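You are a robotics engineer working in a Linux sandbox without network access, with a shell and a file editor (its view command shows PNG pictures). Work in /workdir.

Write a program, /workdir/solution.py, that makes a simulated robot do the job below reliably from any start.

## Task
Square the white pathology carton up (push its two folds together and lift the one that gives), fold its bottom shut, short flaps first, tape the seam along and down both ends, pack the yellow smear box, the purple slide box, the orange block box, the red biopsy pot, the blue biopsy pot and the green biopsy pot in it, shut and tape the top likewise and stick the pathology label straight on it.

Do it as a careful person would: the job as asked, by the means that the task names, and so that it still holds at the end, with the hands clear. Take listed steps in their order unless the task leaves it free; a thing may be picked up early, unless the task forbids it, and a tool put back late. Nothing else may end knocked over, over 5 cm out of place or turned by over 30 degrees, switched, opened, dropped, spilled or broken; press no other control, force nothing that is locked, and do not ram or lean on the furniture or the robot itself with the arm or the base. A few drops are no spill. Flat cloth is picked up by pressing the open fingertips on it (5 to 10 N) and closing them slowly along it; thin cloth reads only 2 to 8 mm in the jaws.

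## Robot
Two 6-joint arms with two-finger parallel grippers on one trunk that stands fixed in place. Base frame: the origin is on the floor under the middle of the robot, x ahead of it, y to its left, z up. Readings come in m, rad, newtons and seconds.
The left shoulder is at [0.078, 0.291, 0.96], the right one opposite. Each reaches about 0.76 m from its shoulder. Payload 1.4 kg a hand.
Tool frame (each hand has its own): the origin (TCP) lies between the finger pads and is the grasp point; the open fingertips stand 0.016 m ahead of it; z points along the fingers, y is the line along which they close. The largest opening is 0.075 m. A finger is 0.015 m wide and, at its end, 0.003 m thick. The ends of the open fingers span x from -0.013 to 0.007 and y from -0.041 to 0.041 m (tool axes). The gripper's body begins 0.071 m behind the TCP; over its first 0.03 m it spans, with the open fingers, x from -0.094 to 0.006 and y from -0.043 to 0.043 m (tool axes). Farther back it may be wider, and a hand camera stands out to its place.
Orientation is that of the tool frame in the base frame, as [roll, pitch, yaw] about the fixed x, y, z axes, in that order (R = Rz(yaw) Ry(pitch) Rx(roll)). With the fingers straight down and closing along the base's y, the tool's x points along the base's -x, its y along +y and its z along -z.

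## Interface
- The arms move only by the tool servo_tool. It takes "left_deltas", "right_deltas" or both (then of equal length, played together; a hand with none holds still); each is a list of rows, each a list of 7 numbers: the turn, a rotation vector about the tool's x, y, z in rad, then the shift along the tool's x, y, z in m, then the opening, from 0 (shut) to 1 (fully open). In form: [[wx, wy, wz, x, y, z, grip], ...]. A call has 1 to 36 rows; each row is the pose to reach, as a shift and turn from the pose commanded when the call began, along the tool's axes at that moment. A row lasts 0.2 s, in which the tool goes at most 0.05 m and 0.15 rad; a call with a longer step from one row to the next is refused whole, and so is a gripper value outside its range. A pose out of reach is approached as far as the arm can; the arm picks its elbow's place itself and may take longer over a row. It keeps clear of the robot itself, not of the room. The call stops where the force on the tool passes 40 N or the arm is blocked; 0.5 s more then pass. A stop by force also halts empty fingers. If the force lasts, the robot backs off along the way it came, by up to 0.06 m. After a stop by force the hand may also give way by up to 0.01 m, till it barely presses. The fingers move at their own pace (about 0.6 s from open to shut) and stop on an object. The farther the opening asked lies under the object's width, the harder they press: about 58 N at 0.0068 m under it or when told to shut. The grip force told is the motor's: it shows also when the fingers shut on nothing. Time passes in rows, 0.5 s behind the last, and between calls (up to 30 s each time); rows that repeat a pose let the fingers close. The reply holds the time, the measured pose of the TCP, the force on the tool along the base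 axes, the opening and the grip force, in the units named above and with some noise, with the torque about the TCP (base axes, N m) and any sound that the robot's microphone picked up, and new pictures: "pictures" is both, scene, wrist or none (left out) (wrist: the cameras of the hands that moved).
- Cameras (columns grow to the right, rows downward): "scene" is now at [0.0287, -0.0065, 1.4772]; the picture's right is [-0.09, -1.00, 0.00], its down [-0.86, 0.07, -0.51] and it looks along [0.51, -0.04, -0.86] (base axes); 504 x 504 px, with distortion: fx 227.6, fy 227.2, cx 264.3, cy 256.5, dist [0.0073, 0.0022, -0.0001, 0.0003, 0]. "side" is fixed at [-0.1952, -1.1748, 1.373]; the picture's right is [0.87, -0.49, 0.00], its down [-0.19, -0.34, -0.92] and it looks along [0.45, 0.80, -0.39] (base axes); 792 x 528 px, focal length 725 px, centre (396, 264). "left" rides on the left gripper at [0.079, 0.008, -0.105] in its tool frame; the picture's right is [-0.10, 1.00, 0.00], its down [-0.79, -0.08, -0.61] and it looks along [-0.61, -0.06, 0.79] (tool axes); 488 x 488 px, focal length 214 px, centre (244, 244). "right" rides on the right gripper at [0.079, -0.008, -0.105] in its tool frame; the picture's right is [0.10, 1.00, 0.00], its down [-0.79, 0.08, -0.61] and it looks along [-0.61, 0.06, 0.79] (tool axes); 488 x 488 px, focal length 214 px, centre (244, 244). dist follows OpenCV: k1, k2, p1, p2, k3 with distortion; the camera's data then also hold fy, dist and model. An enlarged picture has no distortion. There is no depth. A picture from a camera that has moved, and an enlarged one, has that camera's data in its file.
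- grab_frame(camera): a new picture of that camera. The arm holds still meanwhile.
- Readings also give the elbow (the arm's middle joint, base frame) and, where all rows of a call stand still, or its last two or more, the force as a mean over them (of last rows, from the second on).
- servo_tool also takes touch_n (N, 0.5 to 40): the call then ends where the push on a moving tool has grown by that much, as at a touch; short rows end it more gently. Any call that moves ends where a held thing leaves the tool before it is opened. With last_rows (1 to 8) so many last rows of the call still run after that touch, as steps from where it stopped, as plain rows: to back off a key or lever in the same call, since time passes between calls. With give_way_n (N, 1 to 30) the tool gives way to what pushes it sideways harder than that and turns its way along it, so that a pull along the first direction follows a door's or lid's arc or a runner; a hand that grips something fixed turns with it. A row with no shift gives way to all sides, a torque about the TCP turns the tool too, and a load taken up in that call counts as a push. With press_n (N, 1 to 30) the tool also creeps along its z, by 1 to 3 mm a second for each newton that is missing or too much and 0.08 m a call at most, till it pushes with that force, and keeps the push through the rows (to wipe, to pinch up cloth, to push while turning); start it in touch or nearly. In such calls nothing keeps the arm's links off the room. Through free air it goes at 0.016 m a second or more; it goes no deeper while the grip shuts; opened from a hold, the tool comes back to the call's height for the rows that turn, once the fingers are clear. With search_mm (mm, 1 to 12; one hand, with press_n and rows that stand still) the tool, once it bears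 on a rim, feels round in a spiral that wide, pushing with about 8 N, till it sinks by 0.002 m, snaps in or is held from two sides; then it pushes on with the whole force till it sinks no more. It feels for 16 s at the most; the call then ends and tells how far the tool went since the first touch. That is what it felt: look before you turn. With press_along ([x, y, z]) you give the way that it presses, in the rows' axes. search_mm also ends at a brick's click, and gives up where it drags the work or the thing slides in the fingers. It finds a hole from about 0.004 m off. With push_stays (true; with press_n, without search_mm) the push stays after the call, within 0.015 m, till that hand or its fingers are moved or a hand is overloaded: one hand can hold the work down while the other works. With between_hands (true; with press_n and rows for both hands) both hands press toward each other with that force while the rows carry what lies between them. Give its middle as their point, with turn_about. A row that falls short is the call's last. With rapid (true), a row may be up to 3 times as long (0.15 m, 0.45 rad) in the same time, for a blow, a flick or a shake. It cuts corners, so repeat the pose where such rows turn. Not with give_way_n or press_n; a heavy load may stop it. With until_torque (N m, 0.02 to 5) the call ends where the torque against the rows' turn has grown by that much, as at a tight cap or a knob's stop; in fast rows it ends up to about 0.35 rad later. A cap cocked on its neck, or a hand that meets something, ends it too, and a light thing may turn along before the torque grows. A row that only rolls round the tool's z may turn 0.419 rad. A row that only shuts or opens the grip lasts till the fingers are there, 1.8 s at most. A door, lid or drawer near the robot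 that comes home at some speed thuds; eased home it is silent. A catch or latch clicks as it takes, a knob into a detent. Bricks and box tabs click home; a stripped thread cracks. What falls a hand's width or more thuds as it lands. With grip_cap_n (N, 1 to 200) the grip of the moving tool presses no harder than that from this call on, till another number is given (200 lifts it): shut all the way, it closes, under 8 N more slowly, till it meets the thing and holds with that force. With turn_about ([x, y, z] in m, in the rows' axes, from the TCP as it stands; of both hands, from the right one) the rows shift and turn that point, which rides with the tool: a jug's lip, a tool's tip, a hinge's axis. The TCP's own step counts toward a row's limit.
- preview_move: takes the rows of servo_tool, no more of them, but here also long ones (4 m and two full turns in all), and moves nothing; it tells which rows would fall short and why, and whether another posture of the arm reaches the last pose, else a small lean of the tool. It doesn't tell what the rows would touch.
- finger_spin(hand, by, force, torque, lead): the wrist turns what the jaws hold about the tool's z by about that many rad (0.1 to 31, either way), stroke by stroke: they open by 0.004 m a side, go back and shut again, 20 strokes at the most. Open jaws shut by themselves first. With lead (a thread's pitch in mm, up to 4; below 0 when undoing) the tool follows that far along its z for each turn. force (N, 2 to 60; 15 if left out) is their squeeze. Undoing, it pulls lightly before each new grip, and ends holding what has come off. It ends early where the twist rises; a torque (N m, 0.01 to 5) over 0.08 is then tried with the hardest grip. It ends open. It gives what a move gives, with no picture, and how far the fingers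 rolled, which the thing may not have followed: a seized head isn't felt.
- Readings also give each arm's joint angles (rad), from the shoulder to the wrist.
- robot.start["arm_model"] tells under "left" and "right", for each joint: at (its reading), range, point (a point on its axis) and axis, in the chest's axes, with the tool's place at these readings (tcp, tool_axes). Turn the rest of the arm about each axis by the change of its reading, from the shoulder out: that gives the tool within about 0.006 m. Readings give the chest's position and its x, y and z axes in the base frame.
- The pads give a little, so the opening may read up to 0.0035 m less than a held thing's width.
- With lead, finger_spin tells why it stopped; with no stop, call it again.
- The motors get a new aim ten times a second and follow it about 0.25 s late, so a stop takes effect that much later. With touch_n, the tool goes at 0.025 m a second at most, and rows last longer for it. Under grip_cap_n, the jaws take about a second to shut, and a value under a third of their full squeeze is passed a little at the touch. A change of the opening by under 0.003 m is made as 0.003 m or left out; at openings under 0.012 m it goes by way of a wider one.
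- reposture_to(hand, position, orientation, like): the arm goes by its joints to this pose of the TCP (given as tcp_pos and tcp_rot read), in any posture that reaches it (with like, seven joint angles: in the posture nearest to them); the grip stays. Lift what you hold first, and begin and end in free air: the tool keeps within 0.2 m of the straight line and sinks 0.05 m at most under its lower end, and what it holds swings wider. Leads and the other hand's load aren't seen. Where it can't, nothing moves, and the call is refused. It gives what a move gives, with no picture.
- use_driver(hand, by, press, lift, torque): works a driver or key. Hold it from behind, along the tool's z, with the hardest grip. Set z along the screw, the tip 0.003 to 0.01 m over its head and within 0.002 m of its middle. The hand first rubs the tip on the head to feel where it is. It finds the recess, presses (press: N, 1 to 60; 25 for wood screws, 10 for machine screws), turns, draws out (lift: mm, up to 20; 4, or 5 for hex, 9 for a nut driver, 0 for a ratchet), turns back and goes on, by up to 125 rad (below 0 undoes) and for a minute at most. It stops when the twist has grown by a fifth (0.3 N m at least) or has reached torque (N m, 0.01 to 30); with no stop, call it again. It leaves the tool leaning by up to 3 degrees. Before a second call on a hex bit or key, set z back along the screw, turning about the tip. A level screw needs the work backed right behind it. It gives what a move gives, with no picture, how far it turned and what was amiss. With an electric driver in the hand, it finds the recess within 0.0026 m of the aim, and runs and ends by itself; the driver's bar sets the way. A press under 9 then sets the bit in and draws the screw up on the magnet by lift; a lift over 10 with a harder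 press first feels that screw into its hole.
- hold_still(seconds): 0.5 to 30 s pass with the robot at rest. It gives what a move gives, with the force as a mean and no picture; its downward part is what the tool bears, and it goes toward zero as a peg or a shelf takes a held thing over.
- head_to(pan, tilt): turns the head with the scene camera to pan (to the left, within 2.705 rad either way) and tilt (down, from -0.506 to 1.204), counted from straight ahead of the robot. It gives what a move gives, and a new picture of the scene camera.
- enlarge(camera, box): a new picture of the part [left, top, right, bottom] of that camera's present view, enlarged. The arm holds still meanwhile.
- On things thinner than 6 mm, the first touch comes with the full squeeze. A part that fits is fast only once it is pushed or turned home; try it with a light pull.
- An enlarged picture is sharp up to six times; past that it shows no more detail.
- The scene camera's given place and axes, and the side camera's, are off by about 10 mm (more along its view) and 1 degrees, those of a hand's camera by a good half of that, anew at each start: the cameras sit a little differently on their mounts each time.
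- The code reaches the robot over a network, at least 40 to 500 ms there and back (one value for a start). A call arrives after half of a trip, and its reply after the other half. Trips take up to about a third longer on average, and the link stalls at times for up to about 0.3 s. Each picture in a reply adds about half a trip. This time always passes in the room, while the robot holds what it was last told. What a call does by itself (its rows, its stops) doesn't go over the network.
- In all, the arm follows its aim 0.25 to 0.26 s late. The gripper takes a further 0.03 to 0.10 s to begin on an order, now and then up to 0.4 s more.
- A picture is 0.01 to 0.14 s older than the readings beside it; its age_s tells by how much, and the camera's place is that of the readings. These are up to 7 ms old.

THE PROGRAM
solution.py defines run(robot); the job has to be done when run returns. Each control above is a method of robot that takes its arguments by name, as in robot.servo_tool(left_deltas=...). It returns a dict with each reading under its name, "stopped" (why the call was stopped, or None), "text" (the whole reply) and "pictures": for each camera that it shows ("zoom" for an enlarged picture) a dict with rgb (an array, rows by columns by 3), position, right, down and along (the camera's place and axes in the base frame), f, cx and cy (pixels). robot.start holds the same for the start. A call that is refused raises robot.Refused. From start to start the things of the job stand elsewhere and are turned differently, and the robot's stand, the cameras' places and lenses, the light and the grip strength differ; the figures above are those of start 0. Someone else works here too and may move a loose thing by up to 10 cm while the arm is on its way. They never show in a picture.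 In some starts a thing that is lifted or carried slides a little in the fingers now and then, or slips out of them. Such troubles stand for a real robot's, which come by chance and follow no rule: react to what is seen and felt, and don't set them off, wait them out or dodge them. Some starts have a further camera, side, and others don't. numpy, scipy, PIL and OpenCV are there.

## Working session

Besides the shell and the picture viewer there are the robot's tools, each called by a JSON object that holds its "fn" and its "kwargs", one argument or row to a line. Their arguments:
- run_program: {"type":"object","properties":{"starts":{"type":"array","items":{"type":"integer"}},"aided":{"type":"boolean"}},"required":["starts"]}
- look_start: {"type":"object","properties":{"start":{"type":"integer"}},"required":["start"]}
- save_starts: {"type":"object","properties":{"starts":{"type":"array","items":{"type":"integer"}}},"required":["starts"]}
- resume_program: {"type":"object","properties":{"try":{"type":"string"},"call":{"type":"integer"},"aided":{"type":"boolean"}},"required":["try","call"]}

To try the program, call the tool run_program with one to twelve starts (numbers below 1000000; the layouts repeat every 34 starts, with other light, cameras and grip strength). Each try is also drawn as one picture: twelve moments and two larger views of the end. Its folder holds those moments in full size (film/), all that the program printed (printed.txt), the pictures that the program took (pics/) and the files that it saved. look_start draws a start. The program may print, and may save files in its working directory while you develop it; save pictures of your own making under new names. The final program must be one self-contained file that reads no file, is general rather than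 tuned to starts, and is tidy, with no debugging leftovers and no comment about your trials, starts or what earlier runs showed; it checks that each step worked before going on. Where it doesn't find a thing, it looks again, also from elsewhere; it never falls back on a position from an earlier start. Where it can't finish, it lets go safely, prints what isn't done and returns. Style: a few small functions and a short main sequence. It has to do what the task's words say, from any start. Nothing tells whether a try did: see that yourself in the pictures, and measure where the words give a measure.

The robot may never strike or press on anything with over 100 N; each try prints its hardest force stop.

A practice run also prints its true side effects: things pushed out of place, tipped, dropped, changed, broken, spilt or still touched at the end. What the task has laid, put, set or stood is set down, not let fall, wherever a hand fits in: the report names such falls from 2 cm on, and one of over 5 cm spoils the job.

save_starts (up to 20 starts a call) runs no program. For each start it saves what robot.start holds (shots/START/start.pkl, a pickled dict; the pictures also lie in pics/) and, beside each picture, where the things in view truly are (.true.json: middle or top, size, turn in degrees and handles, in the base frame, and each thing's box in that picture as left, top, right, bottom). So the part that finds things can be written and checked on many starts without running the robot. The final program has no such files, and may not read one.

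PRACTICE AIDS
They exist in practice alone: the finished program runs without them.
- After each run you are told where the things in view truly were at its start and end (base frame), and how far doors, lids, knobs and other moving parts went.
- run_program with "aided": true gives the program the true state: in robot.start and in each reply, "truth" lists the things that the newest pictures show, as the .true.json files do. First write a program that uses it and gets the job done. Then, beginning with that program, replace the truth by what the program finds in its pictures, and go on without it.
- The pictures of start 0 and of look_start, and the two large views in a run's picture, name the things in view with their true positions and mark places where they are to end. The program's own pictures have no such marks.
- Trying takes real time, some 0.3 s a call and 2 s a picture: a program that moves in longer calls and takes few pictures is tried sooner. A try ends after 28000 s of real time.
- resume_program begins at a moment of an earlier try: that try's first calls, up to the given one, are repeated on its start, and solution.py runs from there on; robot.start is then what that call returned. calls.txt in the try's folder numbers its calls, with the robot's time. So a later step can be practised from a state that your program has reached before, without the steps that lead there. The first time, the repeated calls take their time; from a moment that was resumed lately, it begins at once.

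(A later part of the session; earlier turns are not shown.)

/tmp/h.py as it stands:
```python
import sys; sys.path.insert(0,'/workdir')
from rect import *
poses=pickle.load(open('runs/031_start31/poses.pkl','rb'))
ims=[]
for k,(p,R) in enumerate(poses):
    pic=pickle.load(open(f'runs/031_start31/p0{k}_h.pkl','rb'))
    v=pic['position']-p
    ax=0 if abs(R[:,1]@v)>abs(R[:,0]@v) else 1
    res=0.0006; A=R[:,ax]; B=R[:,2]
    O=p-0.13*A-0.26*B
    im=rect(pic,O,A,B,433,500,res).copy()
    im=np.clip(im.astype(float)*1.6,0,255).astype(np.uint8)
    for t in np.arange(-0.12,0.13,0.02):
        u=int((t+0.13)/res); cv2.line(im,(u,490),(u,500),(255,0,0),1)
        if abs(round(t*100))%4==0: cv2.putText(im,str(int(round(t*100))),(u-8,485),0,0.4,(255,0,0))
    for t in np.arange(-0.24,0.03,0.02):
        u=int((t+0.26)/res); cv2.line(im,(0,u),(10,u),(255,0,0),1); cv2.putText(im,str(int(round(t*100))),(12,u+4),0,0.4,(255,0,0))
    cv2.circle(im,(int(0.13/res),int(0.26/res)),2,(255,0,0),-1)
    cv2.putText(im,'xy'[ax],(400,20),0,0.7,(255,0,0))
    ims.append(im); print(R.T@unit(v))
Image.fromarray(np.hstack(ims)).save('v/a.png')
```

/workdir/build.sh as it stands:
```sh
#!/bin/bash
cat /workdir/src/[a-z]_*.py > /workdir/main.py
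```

```bash
cd /workdir && cat src/y_job.py src/z_main.py h.py
```

```text
# ---------------------------------------------------------------- the job

def survey(bot, scene):
    bot.park()
    scene.calibrate()
    scene.survey()


def calibrate(bot, scene, h):
    scene.calibrate_hand(h)


TRIES = 6
CONTENTS = [(pack, name) for name in ITEMS]
JOB = {'finding the things': [(survey,), (calibrate, 'left'), (calibrate, 'right')],
       'squaring the carton up': [(square_up,), (stand_up, UPTURNED)],
       'shutting and taping the bottom': [(fold_short_flaps,), (turn_gun,), (fold_long_flaps,), (tape,)],
       'packing': [(tip_over,), (stand_up, UPRIGHT), *CONTENTS[:4], (swap_ends,), (shift_box, FOLDING.moved(0, 0, 0, -8)), *CONTENTS[4:]],
       'shutting and taping the top': [(fold_short_flaps,), (fold_long_flaps,), (tape,), (return_gun,)],
       'labelling': [(turn_box,), (stick_label,), (rub_label,)]}


def persist(bot, scene, step, *details):
    """Do a step; when it does not work, withdraw and begin it again."""
    for attempt in range(TRIES):
        bot.tries = attempt
        try:
            return step(bot, scene, *details)
        except Trouble as trouble:
            dev('retry', trouble)
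            with contextlib.suppress(Trouble):
                withdraw(bot)
            if attempt == TRIES - 1:
                raise


def run(robot):
    bot = Bot(robot)
    scene = Scene(bot)
    for k, steps in enumerate(JOB.values()):
        try:
            for step in steps:
                persist(bot, scene, *step)
        except Trouble as trouble:
            print(f'Stopped: {trouble}. Not done:', ', '.join(list(JOB)[k:]))
            return
    print('Done.')


NAMES = 'survey calL calR square stand shorts gunturn longs tape tipover stand2 yellow purple orange red swap shift blue green shorts2 longs2 tape2 gunback turn stick rub'.split()
STEPS = [(name, lambda bot, scene, step=step: persist(bot, scene, *step)) for name, step in zip(NAMES, sum(JOB.values(), []))]
"""dev harness"""
import os, sys, pickle, json, time, traceback
from PIL import Image
import main as m
from main import *
np.set_printoptions(precision=3, suppress=True, linewidth=200)
def ii(v): return '[' + ' '.join(str(int(round(x))) for x in np.ravel(v)) + ']'
def short(n): return n.replace('white pathology carton', 'C')
def conf(): return json.load(open('/workdir/conf.json'))
G = {}
import builtins
def print(*a, loud=False, **k):
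    if 'bot' in G and not G['bot'].fake or G.get('live'):
        with open('log.txt', 'a') as f: builtins.print(*a, file=f, **k)
        if not loud: return
    builtins.print(*a, **k)
def talks(stage): t = conf()['talk']; return stage in t or 'all' in t
def line(up=2):
    f = sys._getframe(up)
    while f.f_code.co_name in ('call', 'go', 'both', 'track', 'move', 'travel', 'approach', 'park', 'play', '<listcomp>', 'settle'): f = f.f_back
    return f'{f.f_code.co_name[:8]}:{f.f_lineno}'
class DevBot(Bot):
    def __init__(self, robot):
        self.n = 0; self.T = {'pathology label': {}, 'C left wall': {}}; self.fresh = []; self.stage = ''; self.worst = {}; self.pn = 0
        Bot.__init__(self, robot); self.upd(robot.start); self.side = robot.start['pictures'].get('side')
    @property
    def fake(self): return isinstance(self.robot, Fake)
    def upd(self, r):
        if r.get('pictures') and r.get('truth') is not None:
            self.fresh = [short(t['name']) for t in r['truth']]
            for t in r['truth']: self.T[short(t['name'])] = t
    def call(self, name, **kw):
        if not hasattr(self, 'real'): self.real = {h: a.reading for h, a in self.arm.items()}; self.J = []
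        before = {h: a.q for h, a in self.arm.items()}; reply = Bot.call(self, name, **kw); self.n += 1; self.upd(reply)
        if name == 'servo_tool' and not self.fake:
            for h, a in self.arm.items():
                rows = []
                if h + '_deltas' in kw:
                    p, R = self.real[h]; q = a.q
                    for d in kw[h + '_deltas'][::-1]: q = a.told.near(p + R @ d[3:6], R @ turn(d[:3]), q, 6)[0]; rows.insert(0, q)
                    d = kw[h + '_deltas'][-1]; self.real[h] = p + R @ d[3:6], R @ turn(d[:3])
                if reply['stopped']: self.real[h] = a.reading
                if rows: self.J.append(dict(n=self.n, h=h, stage=self.stage, line=line(), rows=np.array(rows), q=a.q, q0=before[h], wanted=a.wanted, bend=a.bend, way=a.way, push=a.push, weight=a.weight, centre=a.centre, w=np.r_[reply[h + '_force'], reply[h + '_ft_torque']], t=reply['time'], stop=reply['stopped']))
        odd = [l for l in reply.get('text', '').split('\n') if l and not l.startswith(('time', 'left_', 'right_', 'chest', 'head', 'left joints', 'right joints', 'heard', 'stops so far'))]
        if odd and name not in ('enlarge', 'grab_frame', 'head_to'): print('   NOTE', self.n, self.stage, str(odd)[:200], loud=True)
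        if name == 'servo_tool' and not self.fake:
            with open('trace.txt', 'a') as f:
                builtins.print(self.n, self.stage, line(), *[h[0] + ii(a.at * 1000) + 'e' + ii((a.at - a.goal) * 1000) + 'F' + ii(a.push) + f'w{a.width * 1000:.0f} q' + ii(a.q * 100) + ii((a.q - a.wanted) * 100) for h, a in self.arm.items() if h + '_deltas' in kw], self.sounds(), file=f)
        if self.heard('thud') or self.heard('crack'): print('   SOUND', self.n, self.stage, self.sounds(), loud=True)
        return reply
    def move(self, paths, **kw):
        ok = Bot.move(self, paths, **kw)
        if self.fake:
            for h in paths:
                but = [k for k in self.things if k in ('carton', 'table', *G.get('skip', ()))] + (list(GUN) if line().startswith(('take_gun', 'lay_gun')) else list(ITEMS) if line().startswith(('take_ite', 'grip_ite', 'swivel_i')) else ['feeder'] if line().startswith('take_lab') else [])
                g = float(self.clearance(h, self.arm[h].wanted, but=but)); s = self.arm[h].chain.slack(self.arm[h].wanted)
                if os.environ.get('GAPS'): print(line(), h[0], round(g, 3), round(s, 2), end=' | ')
                for key, val in ((h[0] + 'gap', g), (h[0] + 'slack', s)):
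                    if val < self.worst.get(key, (9,))[0]: self.worst[key] = (round(float(val), 3), line())
        return ok
    def route(self, h, goal, grip, but):
        if os.environ.get('NOROUTE'): return goal[None]
        a = self.arm[h]; w = Bot.route(self, h, goal, grip, but); extra = np.linalg.norm(np.diff(np.vstack([a.wanted, w]), axis=0), axis=1).sum() - np.linalg.norm(goal - a.wanted)
        if extra > max(0.8, self.worst.get('detour', (0,))[0]): self.worst['detour'] = (round(float(extra), 1), line())
        return w
    def sounds(self): return ' '.join(l[7:] for l in self.last['text'].split('\n') if l.startswith('heard'))
    def angles(self):
        T = self.T; return ' '.join(f"{''.join(w[0] for w in k.split()[1:])}={T[k]['now']:.0f}" for k in sorted(self.fresh) if 'now' in T[k] and k.startswith('C '))
    def save(self, name, rgb, **data):
        Image.fromarray(rgb).save(f'p{self.pn:03d}_{name}.png')
        if data: pickle.dump(dict(data, truth={k: self.T[k] for k in self.fresh}, q={h: (a.q, a.width) for h, a in self.arm.items()}, stage=self.stage), open(f'p{self.pn:03d}_{name}.pkl', 'wb'))
        self.pn += 1
def peek(name, P, size=0.5, cam='side'):
    bot, scene = G['bot'], G['scene']; P = np.array(P, float)
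    if cam in HANDS: pic = bot.call('grab_frame', camera=cam)['pictures'][cam]
    elif cam == 'side' and bot.side:
        v = View(bot.side, np.zeros(6)); u, w = v.project(P); H, W = v.rgb.shape[:2]; h = min(size / 2 / v.pixel_size(P), W / 2 - 1); hv = h * H / W
        u = np.clip(u, h, W - h); w = np.clip(w, hv, H - hv); pic = bot.call('enlarge', camera=cam, box=[int(u - h), int(w - hv), int(u + h), int(w + hv)])['pictures']['zoom']
    else: pic = scene.look(P, size).picture
    bot.save(name, pic['rgb'], pic=pic, mount=scene.mounts, gains=scene.gains, box=scene.box)
def draw(view, out, col=(255, 0, 255)):
    img = np.ascontiguousarray(view.rgb.clip(0, 255).astype(np.uint8)); i, s, n = view.marks(*out)
    for u, v in view.project(between(out[0], i, s)): cv2.circle(img, (int(u + .5), int(v + .5)), 1, col, -1)
    return img
def dev(tag, *x):
    bot, scene = G['bot'], G['scene']; talk = talks(bot.stage)
    if tag == 'miss':
        if x[1] / 0.03 * 57.3 > max(3, bot.worst.get('dev', (0,))[0]): bot.worst['dev'] = (round(x[1] / 0.03 * 57.3), x[0][0] + line(3))
        return
    if tag == 'more':
        if os.environ.get('MORE') or not bot.fake and talk: print('   grasp', x[0][:3], round(x[1][0], 3), 'tilt', round(np.degrees(np.arcsin(x[1][2][2, 1]))), 'pitch', round(np.degrees(np.arccos(-x[1][2][2, 2]))), end='')
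        if abs(x[1][2][2, 1]) > 0.15: bot.worst['more tilt' + x[0][:3]] = (round(x[1][0], 3), '')
        more = round(np.degrees(np.arccos(-x[1][2][2, 2])) * np.sign(-x[1][2][2, 0]) - BERTHS[x[0]][2])
        if abs(more) > 10: bot.worst['more ' + x[0][:3]] = (more, '')
        return
    if tag == 'rest' and (talk or bot.fake): bot.worst['rest'] = (ii(x[0] * [100, 100, 1]), round(float(x[1]), 3))
    if tag == 'say' and str(x[0]) == 'bend' and x[1] > 48 and bot.fake: bot.worst['bend'] = (x[1], '')
    if tag == 'say' and str(x[0]) == 'steep' and x[1] < 55 and bot.fake: bot.worst['bend'] = (x[1], 'steep')
    if tag == 'way' and bot.fake:
        if x[0] < 7 or x[2][2] != 48 or x[2][0] != x[2][1]: bot.worst[f'more way{len(bot.worst)}'] = (x[0], x[1][0] + ii(x[2]))
        return
    if tag == 'retry':
        tb = [t for t in traceback.extract_tb(x[0].__traceback__) if t.name not in ('staged', '<lambda>', 'go', 'both', 'move', 'travel', 'reach', 'route', '<listcomp>', 'persist', 'play')]
        if bot.fake: raise x[0]
        print('   RETRY', bot.n, bot.stage, ' '.join(f'{t.name[:8]}:{t.lineno}' for t in tb), str(x[0])[:60], loud=True); return
    if tag == 'stand':
        if bot.fake and (x[1][3] or x[2] < 0.004): bot.worst['more stand'] = (x[0][0] + ii(x[1]), round(x[2], 3))
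        if not bot.fake: print('   stand', *x)
        return
    if bot.fake: return
    if tag == 'tape': bot.save('tape', x[0].rgb.clip(0, 255).astype(np.uint8), pic=x[0].picture, mount=scene.mounts, gains=scene.gains, box=scene.box); print('  ', bot.pn - 1, 'tape', np.round(x[1], 2)); return
    if tag == 'inside':
        img = np.ascontiguousarray(x[0].rgb.clip(0, 255).astype(np.uint8))
        for u, v in x[0].project(x[1][x[0].shows(x[1])])[::7]: cv2.circle(img, (int(u), int(v)), 0, (255, 0, 255), -1)
        bot.save('inside', img, pic=x[0].picture); print('  ', bot.pn - 1, 'inside', x[2], end=''); tag = 'items'
    if tag == 'way': print('   way', *x); return
    if tag == 'gape':
        print(f"   a{x[0]:.0f} F{x[1]:.0f} slip{x[2] * 1000:.0f} z{x[3][2] * 1000:.0f}", end=''); return
    if tag == 'fit':
        name, view, wire, values, seen, found = x; share = found.sum() / (seen.sum() + 1e-9)
        if name != 'carton': bot.save('fit_' + name.split()[0], draw(view, wire(values)), pic=view.picture, blind=view.blind, mount=scene.mounts, gains=scene.gains, values=values, box=scene.box, flaps=getattr(scene, 'flaps', None))
        if name != 'carton' and (talk and name != 'carton2' or share < 0.7): print('   fit', bot.pn - 1, name[:8], f'{share:.2f}/{seen.sum():.0f}', ii(values * (np.r_[1000, 1000, np.ones(len(values) - 2)] if name not in ('held', 'close') else 1000 if name == 'held' else [1000, 1000, 1, 1000])), bot.angles() if name == 'carton2' else '')
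        return
    if tag == 'hand':
        h, shots, shift, values, share = x; print(f'[{h[0]} {share:.2f}', ii(shift * 1000), ii(np.degrees(values[:6]) * 10), ii(values[6:9] * 1000), end='] ')
        if talk: bot.save('hand', np.vstack([np.hstack([draw(v, flat_wire(np.r_[scene.box.values, 0]))[:330] for v, q in shots[k:k + 4]]) for k in (0, 4, 8)]))
        return
    if not talk or tag == 'rest': return
    if tag == 'roll': print(ii(x[0] @ scene.box.axes * 1000) + bot.sounds()[:4], end=''); return
    if tag == 'say': print('  ', *[v if isinstance(v, str) else np.round(v, 3) for v in x]); return
    snd = bot.sounds(); offs = [h[0] + ii((a.at - a.goal) * 1000) for h, a in bot.arm.items() if a.push.any() or a.weight or a.error() > 0.004]
    if tag == 'items':
        print('  ', *[k.split()[0] + ii((np.array(bot.T[k]['centre']) - scene.box.top) @ scene.box.axes * 1000 + [0, 0, 96]) + f"t{bot.T[k].get('tilt', 0):.0f}" for k in ITEMS if k in bot.fresh and k not in bot.things]); return
    if tag == 'roller':
        a = bot.arm['right']; peek(tag, a.at + 0.08 * Z, 0.42, 'scene'); g = bot.T.get('red tape gun')
        if 'red tape gun' in bot.fresh:
            H, C = np.array(g['handles'][0]), np.array(g['centre']); mid, lie = G['hold']; R = a.rot @ lie; H0 = a.pos + a.rot @ mid; dH, dC = H - H0, C - H0 - R @ [0.0937, 0.016, 0]
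            print('   true-model H, C, roller', *[ii(d @ scene.box.axes * 1000) for d in (dH, dC, dH + (dC - dH) * 2.5)])
        return
    if tag == 'peek': peek(*x); print('  ', bot.pn - 1, x[0], *offs[:1], end=''); return
    else: peek(tag, scene.box.top, 0.55)
    t = bot.T.get('C', {}); print('  ', bot.pn - 1, tag, *[np.round(v, 3) for v in x], snd, bot.angles(), *((t['centre'], t['yaw'], t['tilt']) if 'C' in bot.fresh else ()), *offs)
m.dev = dev
class DevScene(Scene):
    def sight_gun(self, *a): G['hold'] = Scene.sight_gun(self, *a); return G['hold']
    def view(self, picture, *a):
        v = Scene.view(self, picture, *a); v.picture = picture; return v
class FakeScene(Scene):
    def calibrate(self): pass
    def calibrate_hand(self, h):
        for p, R in self.lookouts(h, self.box): self.bot.travel(h, p, R, 1)
        self.bot.park()
    def survey(self):
        D = pickle.load(open(f'/workdir/fake/{self.layout}.pkl', 'rb')); self.free, self.inside = D['free'], D['inside'] - float(os.environ.get('EDGE', 0))
        self.expect_box(D['box']); self.home = self.expect_gun(D['gun']); self.expect_label(D['label'])
        for k, p in D['items'].items(): self.expect_item(k, p)
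    def find_flat(self): return self.box
    def find_box(self, *a): return self.box
    def close_up(self, view, wire, pose): return pose
    def find_gun(self, hand=None): return self.gun
    def sight_gun(self, place, axes): lie = axes.T @ turn([0, 0.06, 0]); return -place * lie[:, 0], lie
    def find_label(self): return self.label
    def sight_label(self, *a): return np.zeros(3), np.zeros(3)
    def find_stuck_label(self): return self.box.moved(-0.034, 0, 0.0025, 90)
    def find_item(self, name, hand=None): return self.items[name]
    def shows_tape(self): return True
    def hand_view(self, h):
        class V:
            rgb = None
            def shows(s, p): return np.ones(len(p), bool)
            def project(s, p): return p
            def sample(s, *a): return cv2.cvtColor(np.float32([[[c[0], 1, 1] for c in ITEMS.values()] * 9]), cv2.COLOR_HSV2RGB)[0] * 255
        return V()
class Fake:
    class Refused(Exception): pass
    def __init__(self, start): self.start = start; self.bot = None
    def __getattr__(self, name):
        def f(**kw):
            r = dict(self.bot.last, stopped=None, truth=None, text='', pictures={})
            if name == 'servo_tool':
                for h in HANDS:
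                    st = np.diff(np.vstack([np.zeros(7), kw.get(h + '_deltas', [[0] * 7])]), axis=0)
                    if np.linalg.norm(st[:, 3:6], axis=1).max() > 0.15 or np.linalg.norm(st[:, :3], axis=1).max() > 0.45: print('STEP too long', h, self.bot.stage)
            for h, a in self.bot.arm.items():
                p, R = a.told.pose(a.wanted); r[h + '_tcp_pos'] = p; r[h + '_tcp_rot'] = Rotation.from_matrix(R).as_euler('xyz'); r[h + '_joint angles'] = np.insert(a.wanted, 2, 0); r[h + '_gripper_width'] = 0.075 * a.grip
            return r
        return f
def staged(robot, layout=None, quiet=False):
    C = conf(); steps = list(m.STEPS); names = [n for n, f in steps]; fake = isinstance(robot, Fake); log = []
    if C.get('only'): steps = [(n, getattr(m, n, None) or dict(steps)[n]) for n in C['only']]
    if C['from'] and not quiet:
        run, stage = C['from'].split(); bot, scene = pickle.load(open(f'/workdir/{run}/ck_{stage}.pkl', 'rb')); bot.robot = robot; bot.pn = 0
        if not C.get('only'): steps = steps[names.index(stage) + 1:]
        if fake: scene.__class__ = FakeScene
    else:
        bot = DevBot(robot); scene = (FakeScene if fake else DevScene)(bot); scene.layout = layout
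    if fake: robot.bot = bot
    else: G['live'] = True
    G.update(bot=bot, scene=scene)
    if fake: m.Arm.holds = lambda *a: True; bot.dry = True
    for name, f in steps:
        bot.stage = name; bot.worst = {}; t = time.time()
        try: f(bot, scene)
        except Trouble as e:
            tb = [x for x in traceback.extract_tb(e.__traceback__) if x.name not in ('staged', '<lambda>', 'go', 'both', 'move', 'travel', 'reach', 'route', '<listcomp>')]
            msg = f"FAIL {name} {' '.join(f'{x.name[:8]}:{x.lineno}' for x in tb)} {e}"
            if quiet: return log + [msg]
            print(msg, 'call', bot.n, loud=True)
            if not fake: pickle.dump(bot.J, open('joints.pkl', 'wb'))
            break
        if not fake: pickle.dump(bot.J, open('joints.pkl', 'wb')); bot.robot = None; pickle.dump((bot, scene), open(f'ck_{name}.pkl', 'wb')); bot.robot = robot
        if quiet: log += [f'{name} {k}={v[0]}@{v[1]}' for k, v in bot.worst.items() if k in ('bend', 'dev') or k.startswith('more') or k == 'detour' and v[0] > 2.5 or k == 'rest' and v[1] < 0.015 or k[1:] == 'gap' and v[0] < float(os.environ.get('G', -0.003)) or k[1:] == 'slack' and v[0] < float(os.environ.get('S', 0.01))]
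        elif fake: print('==', name, *[f'{k}={v[0]}@{v[1]}' for k, v in bot.worst.items()], f'{time.time() - t:.1f}s')
        else: print(f'\n== {name} {bot.n}')
        if name == C['until']: break
    return log
def dry(n, quiet=True):
    import h
    return h.staged(h.Fake(pickle.load(open(f'/workdir/shots/{n}/start.pkl', 'rb'))), n, quiet)
if __name__ == '__main__':
    if sys.argv[1:] == ['all']:
        with multiprocessing.Pool(os.cpu_count()) as pool:
            for n, log in enumerate(pool.map(dry, range(34))):
                if log: print(n, *[l.replace("'", '') for l in log], sep=' | ')
    else: dry(int(sys.argv[1]) if len(sys.argv) > 1 else 31, False)
```

```bash
cd /workdir && cat s14.py; ls runs/110* | head -30; for s in 43 57 40 54; do echo "== $s"; grep -n -A14 "== longs " runs/110_start$s/log.txt | cut -c1-260; done
```

```text
import pickle, sys, itertools
import h
from h import *
def setup(n):
    start = pickle.load(open(f'shots/{n}/start.pkl', 'rb')); robot = Fake(start); bot = DevBot(robot); robot.bot = bot; return bot
bot = setup(0); L, R = bot.arm['left'], bot.arm['right']; L.tip = TIP
def rights(box, roll, steep=58):
    out = []
    for droop in (0.04, 0.14):
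        lie = GRIPPED.T @ turn([0, droop, 0]); R.tip = -0.05 * lie[:, 0] + lie @ ROLLER; half = GRIPPED @ turn(turn_of(GRIPPED @ lie) / 2); R.cargo = gun_shape(0.05, lie.T)
        gun = lambda t: turn(np.radians(np.interp(t, [38, 55], [0, roll])) * box.V) @ np.column_stack([-Z, -box.V, -box.U]) @ yawed(t) @ half.T
        for v, z, t in ((0.133, -0.018, steep), (0.12, -0.02, steep), (0.12, -0.06, steep), (0.12, -0.06, 40), (0.12, -0.06, 32), (0.14, -0.06, 42), (0.14, 0.04, 20)):
            q = R.posture(box.at(0, v, z), gun(t))
            if q is not None: out.append(R.body(q, 0.3))
            else: builtins.print('unreach', v, z, t)
    return np.concatenate([o[0] for o in out]), np.concatenate([o[1] for o in out])
for height, roll in ((UPTURNED, -1), (UPTURNED, 5), (UPRIGHT, 6)):
    box = Pose((0.508, -0.025), 54, height); c, r = rights(box, roll); builtins.print(height, roll)
    for u, v in ((0.063, 0.05), (0.063, 0.065), (0.035, 0.06), (0.035, 0.03), (0.02, 0.04), (0.02, 0.02), (0.0, 0.02), (0.02, -0.01), (0.0, -0.02)):
        res = []
        for skew, pitch, tilt in [(-18, 56, -45)] + list(itertools.product((-35, -18, 0), (35, 45, 56, 66), (-30, -45, -60))):
            askew = box.moved(0, 0, 0, skew); q = L.posture(box.at(u, v, 0.003), lean(-askew.V, askew.U, pitch, tilt))
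            if q is None: res.append((-1, -1, -1, -1, skew, pitch, tilt)); continue
            cl, rl = L.body(q, 0); d = np.linalg.norm(c[:, None] - cl, axis=-1) - r[:, None] - rl
            top = (distance(cl, box.block(0.0765, 0.1115, -0.2, 0)) - rl); n = len(L.FINGER) * 2
            res.append((min(d[:, -16:].min(), d[:, :-16].min(), top[n:].min() + 0.01), d[:, -16:].min(), d[:, :-16].min(), L.chain.slack(q), skew, pitch, tilt))
        builtins.print('  ', u, v, np.round(res[0][1:4], 3), np.round(max(res), 3))
runs/110_start39:
calls.txt
ck_blue.pkl
ck_calL.pkl
ck_calR.pkl
ck_green.pkl
ck_gunback.pkl
ck_gunturn.pkl
ck_longs.pkl
ck_longs2.pkl
ck_orange.pkl
ck_purple.pkl
ck_red.pkl
ck_rub.pkl
ck_shift.pkl
ck_shorts.pkl
ck_shorts2.pkl
ck_square.pkl
ck_stand.pkl
ck_stand2.pkl
ck_stick.pkl
ck_survey.pkl
ck_swap.pkl
ck_tape.pkl
ck_tape2.pkl
ck_tipover.pkl
ck_turn.pkl
ck_yellow.pkl
film
film.png
== 43
48:== longs 386
49-   58 held  bbf=90 bw=92 fbf=90 lbf=90 ltf=1 lw=88 rbf=90 [0.458, -0.097, 0.866] -36.0 90 l[-4 2 -9] r[-4 1 2]
50-   fit 60 tape gun 0.84/150 [374 -390 61] 
51-   fit 61 close 0.97/155 [377 -394 62 -6] 
52-   fit 62 held 0.85/174 [0 -2 11 19 6 -18] 
53-   true-model H, C, roller [1 -4 -1] [2 -4 -2] [5 -4 -3]
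54-[-3 9 3][3 10 9]rip[2 10 -1][0 10 -3][0 10 -1]rip[-5 3 3]rip[-1 1 2][1 -10 2][3 -2 2]rip[1 0 2]rip[1 1 2]rip   64 beside  bbf=90 bw=92 fbf=90 lbf=90 lw=88 rbf=90 [0.458, -0.096, 0.866] -36.0 90 l[-3 1 -4] r[-1 2 0]
55-[0 -1 1]rip[0 2 0]rip[-1 2 -1]rip[-1 8 -1]rip[0 0 -2]rip[-2 -1 -3]   steep 58
56-[0 1 0][-3 4 -1][-8 -6 -3]rip[-15 -25 -8][1 -32 2][9 -32 11][1 -34 -2]   65 rolled  bbf=90 bw=92 fbf=90 lbf=90 ltf=1 lw=88 [0.533, -0.084, 0.866] -11.0 90 l[-1 7 -4] r[1 1 -2]
57-   66 cut 48  bbf=90 bw=92 fbf=90 lbf=90 lw=88 rbf=90 [0.576, -0.062, 0.868] 5.0 90 l[0 9 -4] r[16 -24 3]
58-   67 cut 40 snap bbf=90 bw=92 fbf=90 lbf=90 lw=88 rbf=90 [0.582, -0.057, 0.867] 7.0 90 l[2 11 -4] r[18 -21 5]
59-   68 taped  bbf=90 bw=92 fbf=90 lbf=90 lw=88 rbf=90 [0.556, -0.059, 0.885] 7.0 90 l[-24 8 -3] r[10 3 11]
60-   fit 69 carton2 0.28/368 [529 -41 65 6 81 -1 51 3] 
61-   71 tape [0.94 0.86]
62-
== 57
50:== longs 396
51-   60 held  bbf=90 bw=92 fbf=90 lbf=90 ltf=1 lw=88 rbf=90 [0.467, -0.093, 0.866] -36.0 90 l[-5 3 -12]
52-   fit 62 tape gun 0.98/153 [361 -192 -59] 
53-   fit 63 close 0.95/149 [359 -195 -57 -5] 
54-   fit 64 held 0.80/179 [-1 -1 6 5 10 -19] 
55-   true-model H, C, roller [0 1 1] [1 0 1] [2 -3 1]
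56-[1 5 6]rip[1 5 0][1 4 -9][2 5 3]rip[-2 5 -1][-4 -4 3][-1 -6 2][3 -7 2]rip[4 -6 2]rip[2 -1 2]rip[0 -1 2]rip   66 beside  bbf=90 bw=92 fbf=90 lbf=90 ltf=1 lw=88 [0.467, -0.093, 0.866] -36.0 90 l[-3 3 -4] r[1 0 0]
57-[-1 1 1]rip[0 7 1]rip[-3 4 1]rip[-1 7 1]rip[-2 -2 0]rip[-3 -1 0]   steep 58
58-[-3 0 -4][-13 0 -14][-18 -23 -7]snap[-17 -59 -6]   RETRY 470 tape tape:1820 tape_dow:1793 roll_alo:1747 the roller has lost the carton
59-   fit 67 carton2 0.26/382 [542 -30 65 1 81 -2 0 33] 
60-   fit 68 carton2 0.64/343 [583 27 99 -2 92 94 88 87] 
61-   way 7 left [1, -1, 48]
62-   fit 69 carton2 0.68/353 [581 27 99 0 87 95 89 88] 
63-   fit 70 carton2 0.39/293 [570 10 109 0 86 -6 88 48] bbf=90 btf=-1 bw=92 fbf=90 lbf=90 lw=88 rbf=90
64-   fit 71 carton2 0.60/329 [576 -13 109 -1 86 95 88 90] bbf=90 btf=-1 bw=92 fbf=90 lbf=90 lw=88 rbf=90
== 40
64:== longs 444
65-   73 held  bbf=90 bw=91 fbf=90 lbf=90 ltf=0 lw=89 rbf=90 [0.462, -0.092, 0.866] -36.0 90 l[-7 2 -10] r[-1 -1 -3]
66-   fit 75 tape gun 0.99/153 [248 -155 -51] 
67-   fit 76 close 0.97/145 [248 -157 -50 -6] 
68-   fit 77 held 0.85/174 [2 0 9 -2 -6 -6] 
69-   true-model H, C, roller [1 -3 3] [1 -1 3] [2 2 3]
70-[-2 2 -2][2 3 8]rip[0 3 -2][-1 5 -4][-2 8 3]rip[-5 1 -4][2 -2 -5]rip[2 -10 -5]rip[3 0 -6][3 -4 -6]rip[2 -1 -6]rip   79 beside  bbf=90 bw=91 fbf=90 lbf=90 lw=89 rbf=90 [0.461, -0.091, 0.866] -36.0 90 l[-1 2 -3] r[2 2 0]
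71-[-1 3 -6]rip[-2 8 -6]rip[-2 3 -5]rip[-1 6 -4]rip[0 -1 -3]rip[-2 0 -4]rip   steep 58
72-[-2 0 -1][-13 -5 -6][-17 -30 -9]rip[-22 -67 -15]   RETRY 512 tape tape:1820 tape_dow:1793 roll_alo:1747 the roller has lost the carton
73-   fit 80 carton2 0.20/395 [532 -59 64 -1 -3 -5 84 89] 
74-   fit 81 carton2 0.66/316 [570 162 106 -1 85 42 88 49] 
75-   way 6.5 left [1, -1, 65]
76-   fit 82 carton2 0.67/303 [571 162 106 -1 84 42 83 49] 
77-   fit 83 carton2 0.39/342 [557 131 114 2 91 42 87 46] bbf=90 btf=-0 bw=91 fbf=90 lbf=90 lw=89 rbf=90
78-   fit 84 carton2 0.67/333 [562 116 123 -2 84 44 81 46] bbf=90 btf=-0 bw=91 fbf=90 lbf=90 lw=89 rbf=90
== 54
55:== longs 433
56-   65 held  bbf=90 bw=91 fbf=90 lbf=90 ltf=0 lw=89 rbf=90 [0.442, -0.103, 0.866] -37.0 90 l[-4 -1 -5] r[-5 -1 0]
57-   fit 67 tape gun 0.97/150 [335 -195 111] 
58-   fit 68 close 0.95/148 [335 -197 112 -4] 
59-   fit 69 held 0.81/176 [-3 -5 3 1 -8 -19] 
60-   true-model H, C, roller [1 -1 -3] [2 -3 -3] [4 -6 -3]
61-[-2 7 4][1 9 9]rip[1 9 -1][-1 9 -2]rip[-1 8 0][-3 1 5]rip[0 -1 3][2 -10 3][4 -4 3]rip[3 -3 3]rip[1 0 4]rip   71 beside  bbf=90 bw=91 fbf=90 lbf=90 lw=89 rbf=90 [0.442, -0.103, 0.866] -37.0 90 l[-2 1 1] r[-1 2 0]
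62-[0 2 3]rip[-4 3 2]rip[0 3 1]rip[-2 8 -1]rip[-2 0 -3][-3 -3 -5]rip   steep 58
63-[-2 0 -2][-9 4 -12][-11 0 -12]snap[0 -2 0][1 -3 6][2 -3 -2]rip[2 -3 1]   72 rolled  bbf=90 bw=91 fbf=90 lbf=90 lw=89 rbf=90 [0.448, -0.103, 0.866] -35.0 90 l[-4 2 0] r[1 2 1]
64-   73 cut 48  bbf=90 bw=91 fbf=90 lbf=90 ltf=0 lw=89 [0.45, -0.103, 0.866] -35.0 90 l[-4 2 0] r[3 5 5]
65-   74 cut 40 snap bbf=90 bw=91 fbf=90 lbf=90 ltf=0 lw=89 [0.451, -0.103, 0.866] -35.0 90 l[-4 2 0] r[3 5 7]
66-   75 taped  bbf=90 bw=91 fbf=90 lbf=90 ltf=0 lw=89 [0.451, -0.103, 0.867] -34.0 90 l[-4 2 0] r[8 -1 8]
67-   fit 76 carton2 0.68/384 [497 -43 55 0 84 94 92 83] 
68-   77 tape [0.9  0.07]
69-   RETRY 533 tape tape:1827 the seam is not taped
```

```bash
cd /workdir && ./build.sh && OMP_NUM_THREADS=1 timeout 500 python s14.py 2>&1 | tail -40
```

```text
0.917 -1
   0.063 0.05 [0.055 0.06  0.507] [  0.055   0.055   0.06    0.507 -18.     56.    -45.   ]
   0.063 0.065 [0.061 0.053 0.498] [  0.054   0.06    0.054   0.42  -35.     66.    -30.   ]
   0.035 0.06 [0.058 0.034 0.54 ] [  0.041   0.043   0.041   0.531 -35.     56.    -30.   ]
   0.035 0.03 [0.044 0.03  0.557] [  0.044   0.044   0.049   0.477 -35.     66.    -30.   ]
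   0.02 0.04 [0.047 0.016 0.574] [  0.033   0.039   0.039   0.367 -35.     66.    -45.   ]
   0.02 0.02 [0.039 0.015 0.584] [  0.031   0.031   0.054   0.255 -35.     56.    -60.   ]
   0.0 0.02 [ 0.034 -0.004  0.615] [  0.024   0.034   0.024   0.534 -35.     66.    -30.   ]
   0.02 -0.01 [0.024 0.014 0.599] [  0.017   0.022   0.056   0.412 -35.     56.    -45.   ]
   0.0 -0.02 [ 0.016 -0.005  0.632] [  0.005   0.005   0.018   0.601 -18.     45.    -45.   ]
0.917 5
   0.063 0.05 [0.044 0.053 0.507] [  0.051   0.054   0.051   0.685 -18.     56.    -30.   ]
   0.063 0.065 [0.052 0.053 0.498] [  0.052   0.052   0.053   0.498 -18.     56.    -45.   ]
   0.035 0.06 [0.049 0.026 0.54 ] [  0.037   0.049   0.037   0.46  -35.     66.    -30.   ]
   0.035 0.03 [0.034 0.025 0.557] [  0.033   0.033   0.049   0.477 -35.     66.    -30.   ]
   0.02 0.04 [0.04  0.01  0.574] [  0.032   0.039   0.032   0.493 -35.     66.    -30.   ]
   0.02 0.02 [0.029 0.01  0.584] [  0.028   0.028   0.04    0.504 -35.     66.    -30.   ]
   0.0 0.02 [ 0.029 -0.009  0.615] [  0.02    0.028   0.02    0.534 -35.     66.    -30.   ]
   0.02 -0.01 [0.011 0.012 0.599] [  0.012   0.02    0.013   0.779 -18.     56.    -30.   ]
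   0.0 -0.02 [ 0.004 -0.005  0.632] [ -0.001  -0.001   0.022   0.397 -18.     45.    -60.   ]
0.8425 6
   0.063 0.05 [0.058 0.052 0.507] [  0.058   0.058   0.062   0.429 -35.     66.    -30.   ]
   0.063 0.065 [0.064 0.053 0.498] [  0.055   0.064   0.055   0.42  -35.     66.    -30.   ]
   0.035 0.06 [0.063 0.025 0.54 ] [  0.042   0.053   0.042   0.531 -35.     56.    -30.   ]
   0.035 0.03 [0.05  0.023 0.557] [  0.045   0.05    0.049   0.477 -35.     66.    -30.   ]
   0.02 0.04 [0.055 0.009 0.574] [  0.04    0.045   0.04    0.552 -35.     56.    -30.   ]
   0.02 0.02 [0.046 0.009 0.584] [  0.033   0.035   0.053   0.558 -35.     56.    -30.   ]
   0.0 0.02 [ 0.041 -0.01   0.615] [  0.024   0.037   0.033   0.578 -35.     56.    -30.   ]
   0.02 -0.01 [0.033 0.012 0.599] [  0.018   0.027   0.029   0.792 -18.     45.    -30.   ]
   0.0 -0.02 [ 0.028 -0.005  0.632] [  0.012   0.016   0.012   0.816 -18.     45.    -30.   ]
```

```bash
cd /workdir && sed -e 's/for v, z, t in ((0.133, -0.018, steep),/for v, z, t in ((0.098, 0.014, 38), (0.118, 0.014, 38), (0.133, 0.008, 46), (0.133, -0.018, steep),/' -e 's/for u, v in ((0.063, 0.05).*:/for u, v in ((0.035, 0.045), (0.025, 0.045), (0.025, 0.03), (0.02, 0.02)):/' -e 's/((UPTURNED, -1), (UPTURNED, 5), (UPRIGHT, 6))/((UPTURNED, -1), (UPRIGHT, 6))/' -e 's/\[(-18, 56, -45)\]/[(-35, 62, -35)]/' s14.py > s15.py && OMP_NUM_THREADS=1 timeout 500 python s15.py 2>&1 | tail -40
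```

```text
0.917 -1
   0.035 0.045 [0.039 0.024 0.445] [  0.032   0.04    0.032   0.249 -35.     56.    -60.   ]
   0.025 0.045 [0.035 0.017 0.457] [  0.024   0.033   0.024   0.251 -35.     56.    -60.   ]
   0.025 0.03 [0.033 0.028 0.463] [  0.034   0.034   0.036   0.252 -35.     56.    -60.   ]
   0.02 0.02 [0.029 0.033 0.473] [  0.031   0.031   0.043   0.255 -35.     56.    -60.   ]
0.8425 6
   0.035 0.045 [0.042 0.024 0.445] [  0.028   0.029   0.028   0.35  -18.     45.    -60.   ]
   0.025 0.045 [0.038 0.017 0.457] [  0.021   0.023   0.021   0.648 -35.     45.    -30.   ]
   0.025 0.03 [0.034 0.028 0.463] [  0.031   0.033   0.031   0.563 -18.     45.    -45.   ]
   0.02 0.02 [0.03  0.033 0.473] [  0.033   0.034   0.034   0.378 -35.     66.    -45.   ]
```

```bash
cd /workdir && grep -H -E "SOUND|left the tool|slipped|not in the hand|not stay in the hand" runs/{9[5-9],10[0-9],110}_start*/log.txt 2>/dev/null | cut -c1-220 | head -70; ls -d runs/{9[5-9],10[0-9],110}_start* | wc -l
```

```text
runs/106_start19/log.txt:   SOUND 429 square thud
runs/106_start5/log.txt:FAIL tape tape:1554 sight_gu:114 sight_gu:967 the tape gun is not in the hand call 409
runs/107_start0/log.txt:   98 gripped l[-1 2 -1]   NOTE 605 pack ['stopped in row 3 (left hand): the held thing left the tool; the commanded pose is now the measured one']
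runs/107_start0/log.txt:FAIL pack pack:1748 take_ite:1709 play:316 stopped in row 3 (left hand): the held thing left the tool; the commanded pose is now the measured one call 605
runs/107_start19/log.txt:   NOTE 395 longs ['stopped in row 6 (left hand): the held thing left the tool; the commanded pose is now the measured one']
runs/107_start19/log.txt:   RETRY 395 longs fold_lon:1390 fold_lon:1379 stopped in row 6 (left hand): the held thing left the tool; 
runs/107_start23/log.txt:FAIL tape tape:1620 sight_gu:135 sight_gu:995 the tape gun is not in the hand call 398
runs/107_start33/log.txt:   NOTE 391 longs ['stopped in row 28 (left hand): the held thing left the tool; the commanded pose is now the measured one']
runs/107_start33/log.txt:   RETRY 391 longs fold_lon:1390 fold_lon:1379 stopped in row 28 (left hand): the held thing left the tool;
runs/109_start2/log.txt:   NOTE 409 longs ['stopped in row 6 (left hand): the held thing left the tool; the commanded pose is now the measured one']
runs/109_start23/log.txt:   SOUND 246 stand thud
runs/109_start26/log.txt:   NOTE 340 longs ['stopped in row 9 (left hand): the held thing left the tool; the commanded pose is now the measured one']
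runs/109_start28/log.txt:   NOTE 502 longs ['stopped in row 20 (left hand): the held thing left the tool; the commanded pose is now the measured one']
runs/109_start28/log.txt:   109 gripped   NOTE 738 yellow ['stopped in row 3 (left hand): the held thing left the tool; the commanded pose is now the measured one']
runs/109_start28/log.txt:   RETRY 738 yellow pack:1892 take_ite:1849 stopped in row 3 (left hand): the held thing left the tool; 
runs/109_start28/log.txt:   120 gripped r[-1 0 -4]   NOTE 798 yellow ['stopped in row 8 (left hand): the held thing left the tool; the commanded pose is now the measured one']
runs/109_start28/log.txt:   RETRY 798 yellow pack:1893 put_item:1864 approach:1164 stopped in row 8 (left hand): the held thing left the tool; 
runs/109_start33/log.txt:   NOTE 317 gunturn ['stopped in row 4 (right hand): the held thing left the tool; the commanded pose is now the measured one']
runs/109_start33/log.txt:   RETRY 317 gunturn turn_gun:1686 take_gun:1651 stopped in row 4 (right hand): the held thing left the tool;
runs/109_start33/log.txt:   96 gripped r[-6 4 2]   RETRY 614 purple pack:1892 take_ite:1851 the purple slide box is not in the hand
runs/109_start33/log.txt:   NOTE 615 purple ['stopped in row 3 (left hand): the held thing left the tool; the commanded pose is now the measured one']
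runs/109_start5/log.txt:   103 gripped l[18 24 20]   RETRY 631 purple pack:1892 take_ite:1851 the purple slide box is not in the hand
runs/109_start9/log.txt:   104 gripped l[-6 2 -3]   NOTE 703 purple ['stopped in row 3 (left hand): the held thing left the tool; the commanded pose is now the measured one']
runs/109_start9/log.txt:   RETRY 703 purple pack:1892 take_ite:1849 stopped in row 3 (left hand): the held thing left the tool; 
runs/110_start55/log.txt:   NOTE 417 tape ['stopped in row 14 (right hand): the held thing left the tool; the commanded pose is now the measured one']
runs/110_start55/log.txt:   SOUND 417 tape thud
runs/110_start55/log.txt:   RETRY 418 tape tape:1815 stopped in row 14 (right hand): the held thing left the tool
runs/110_start62/log.txt:   145 gripped r[-2 0 6]   NOTE 789 green ['stopped in row 3 (left hand): the held thing left the tool; the commanded pose is now the measured one']
runs/110_start62/log.txt:   RETRY 789 green pack:1941 take_ite:1898 stopped in row 3 (left hand): the held thing left the tool; 
63ls: cannot access 'runs/9[5-9]_start*': No such file or directory
```

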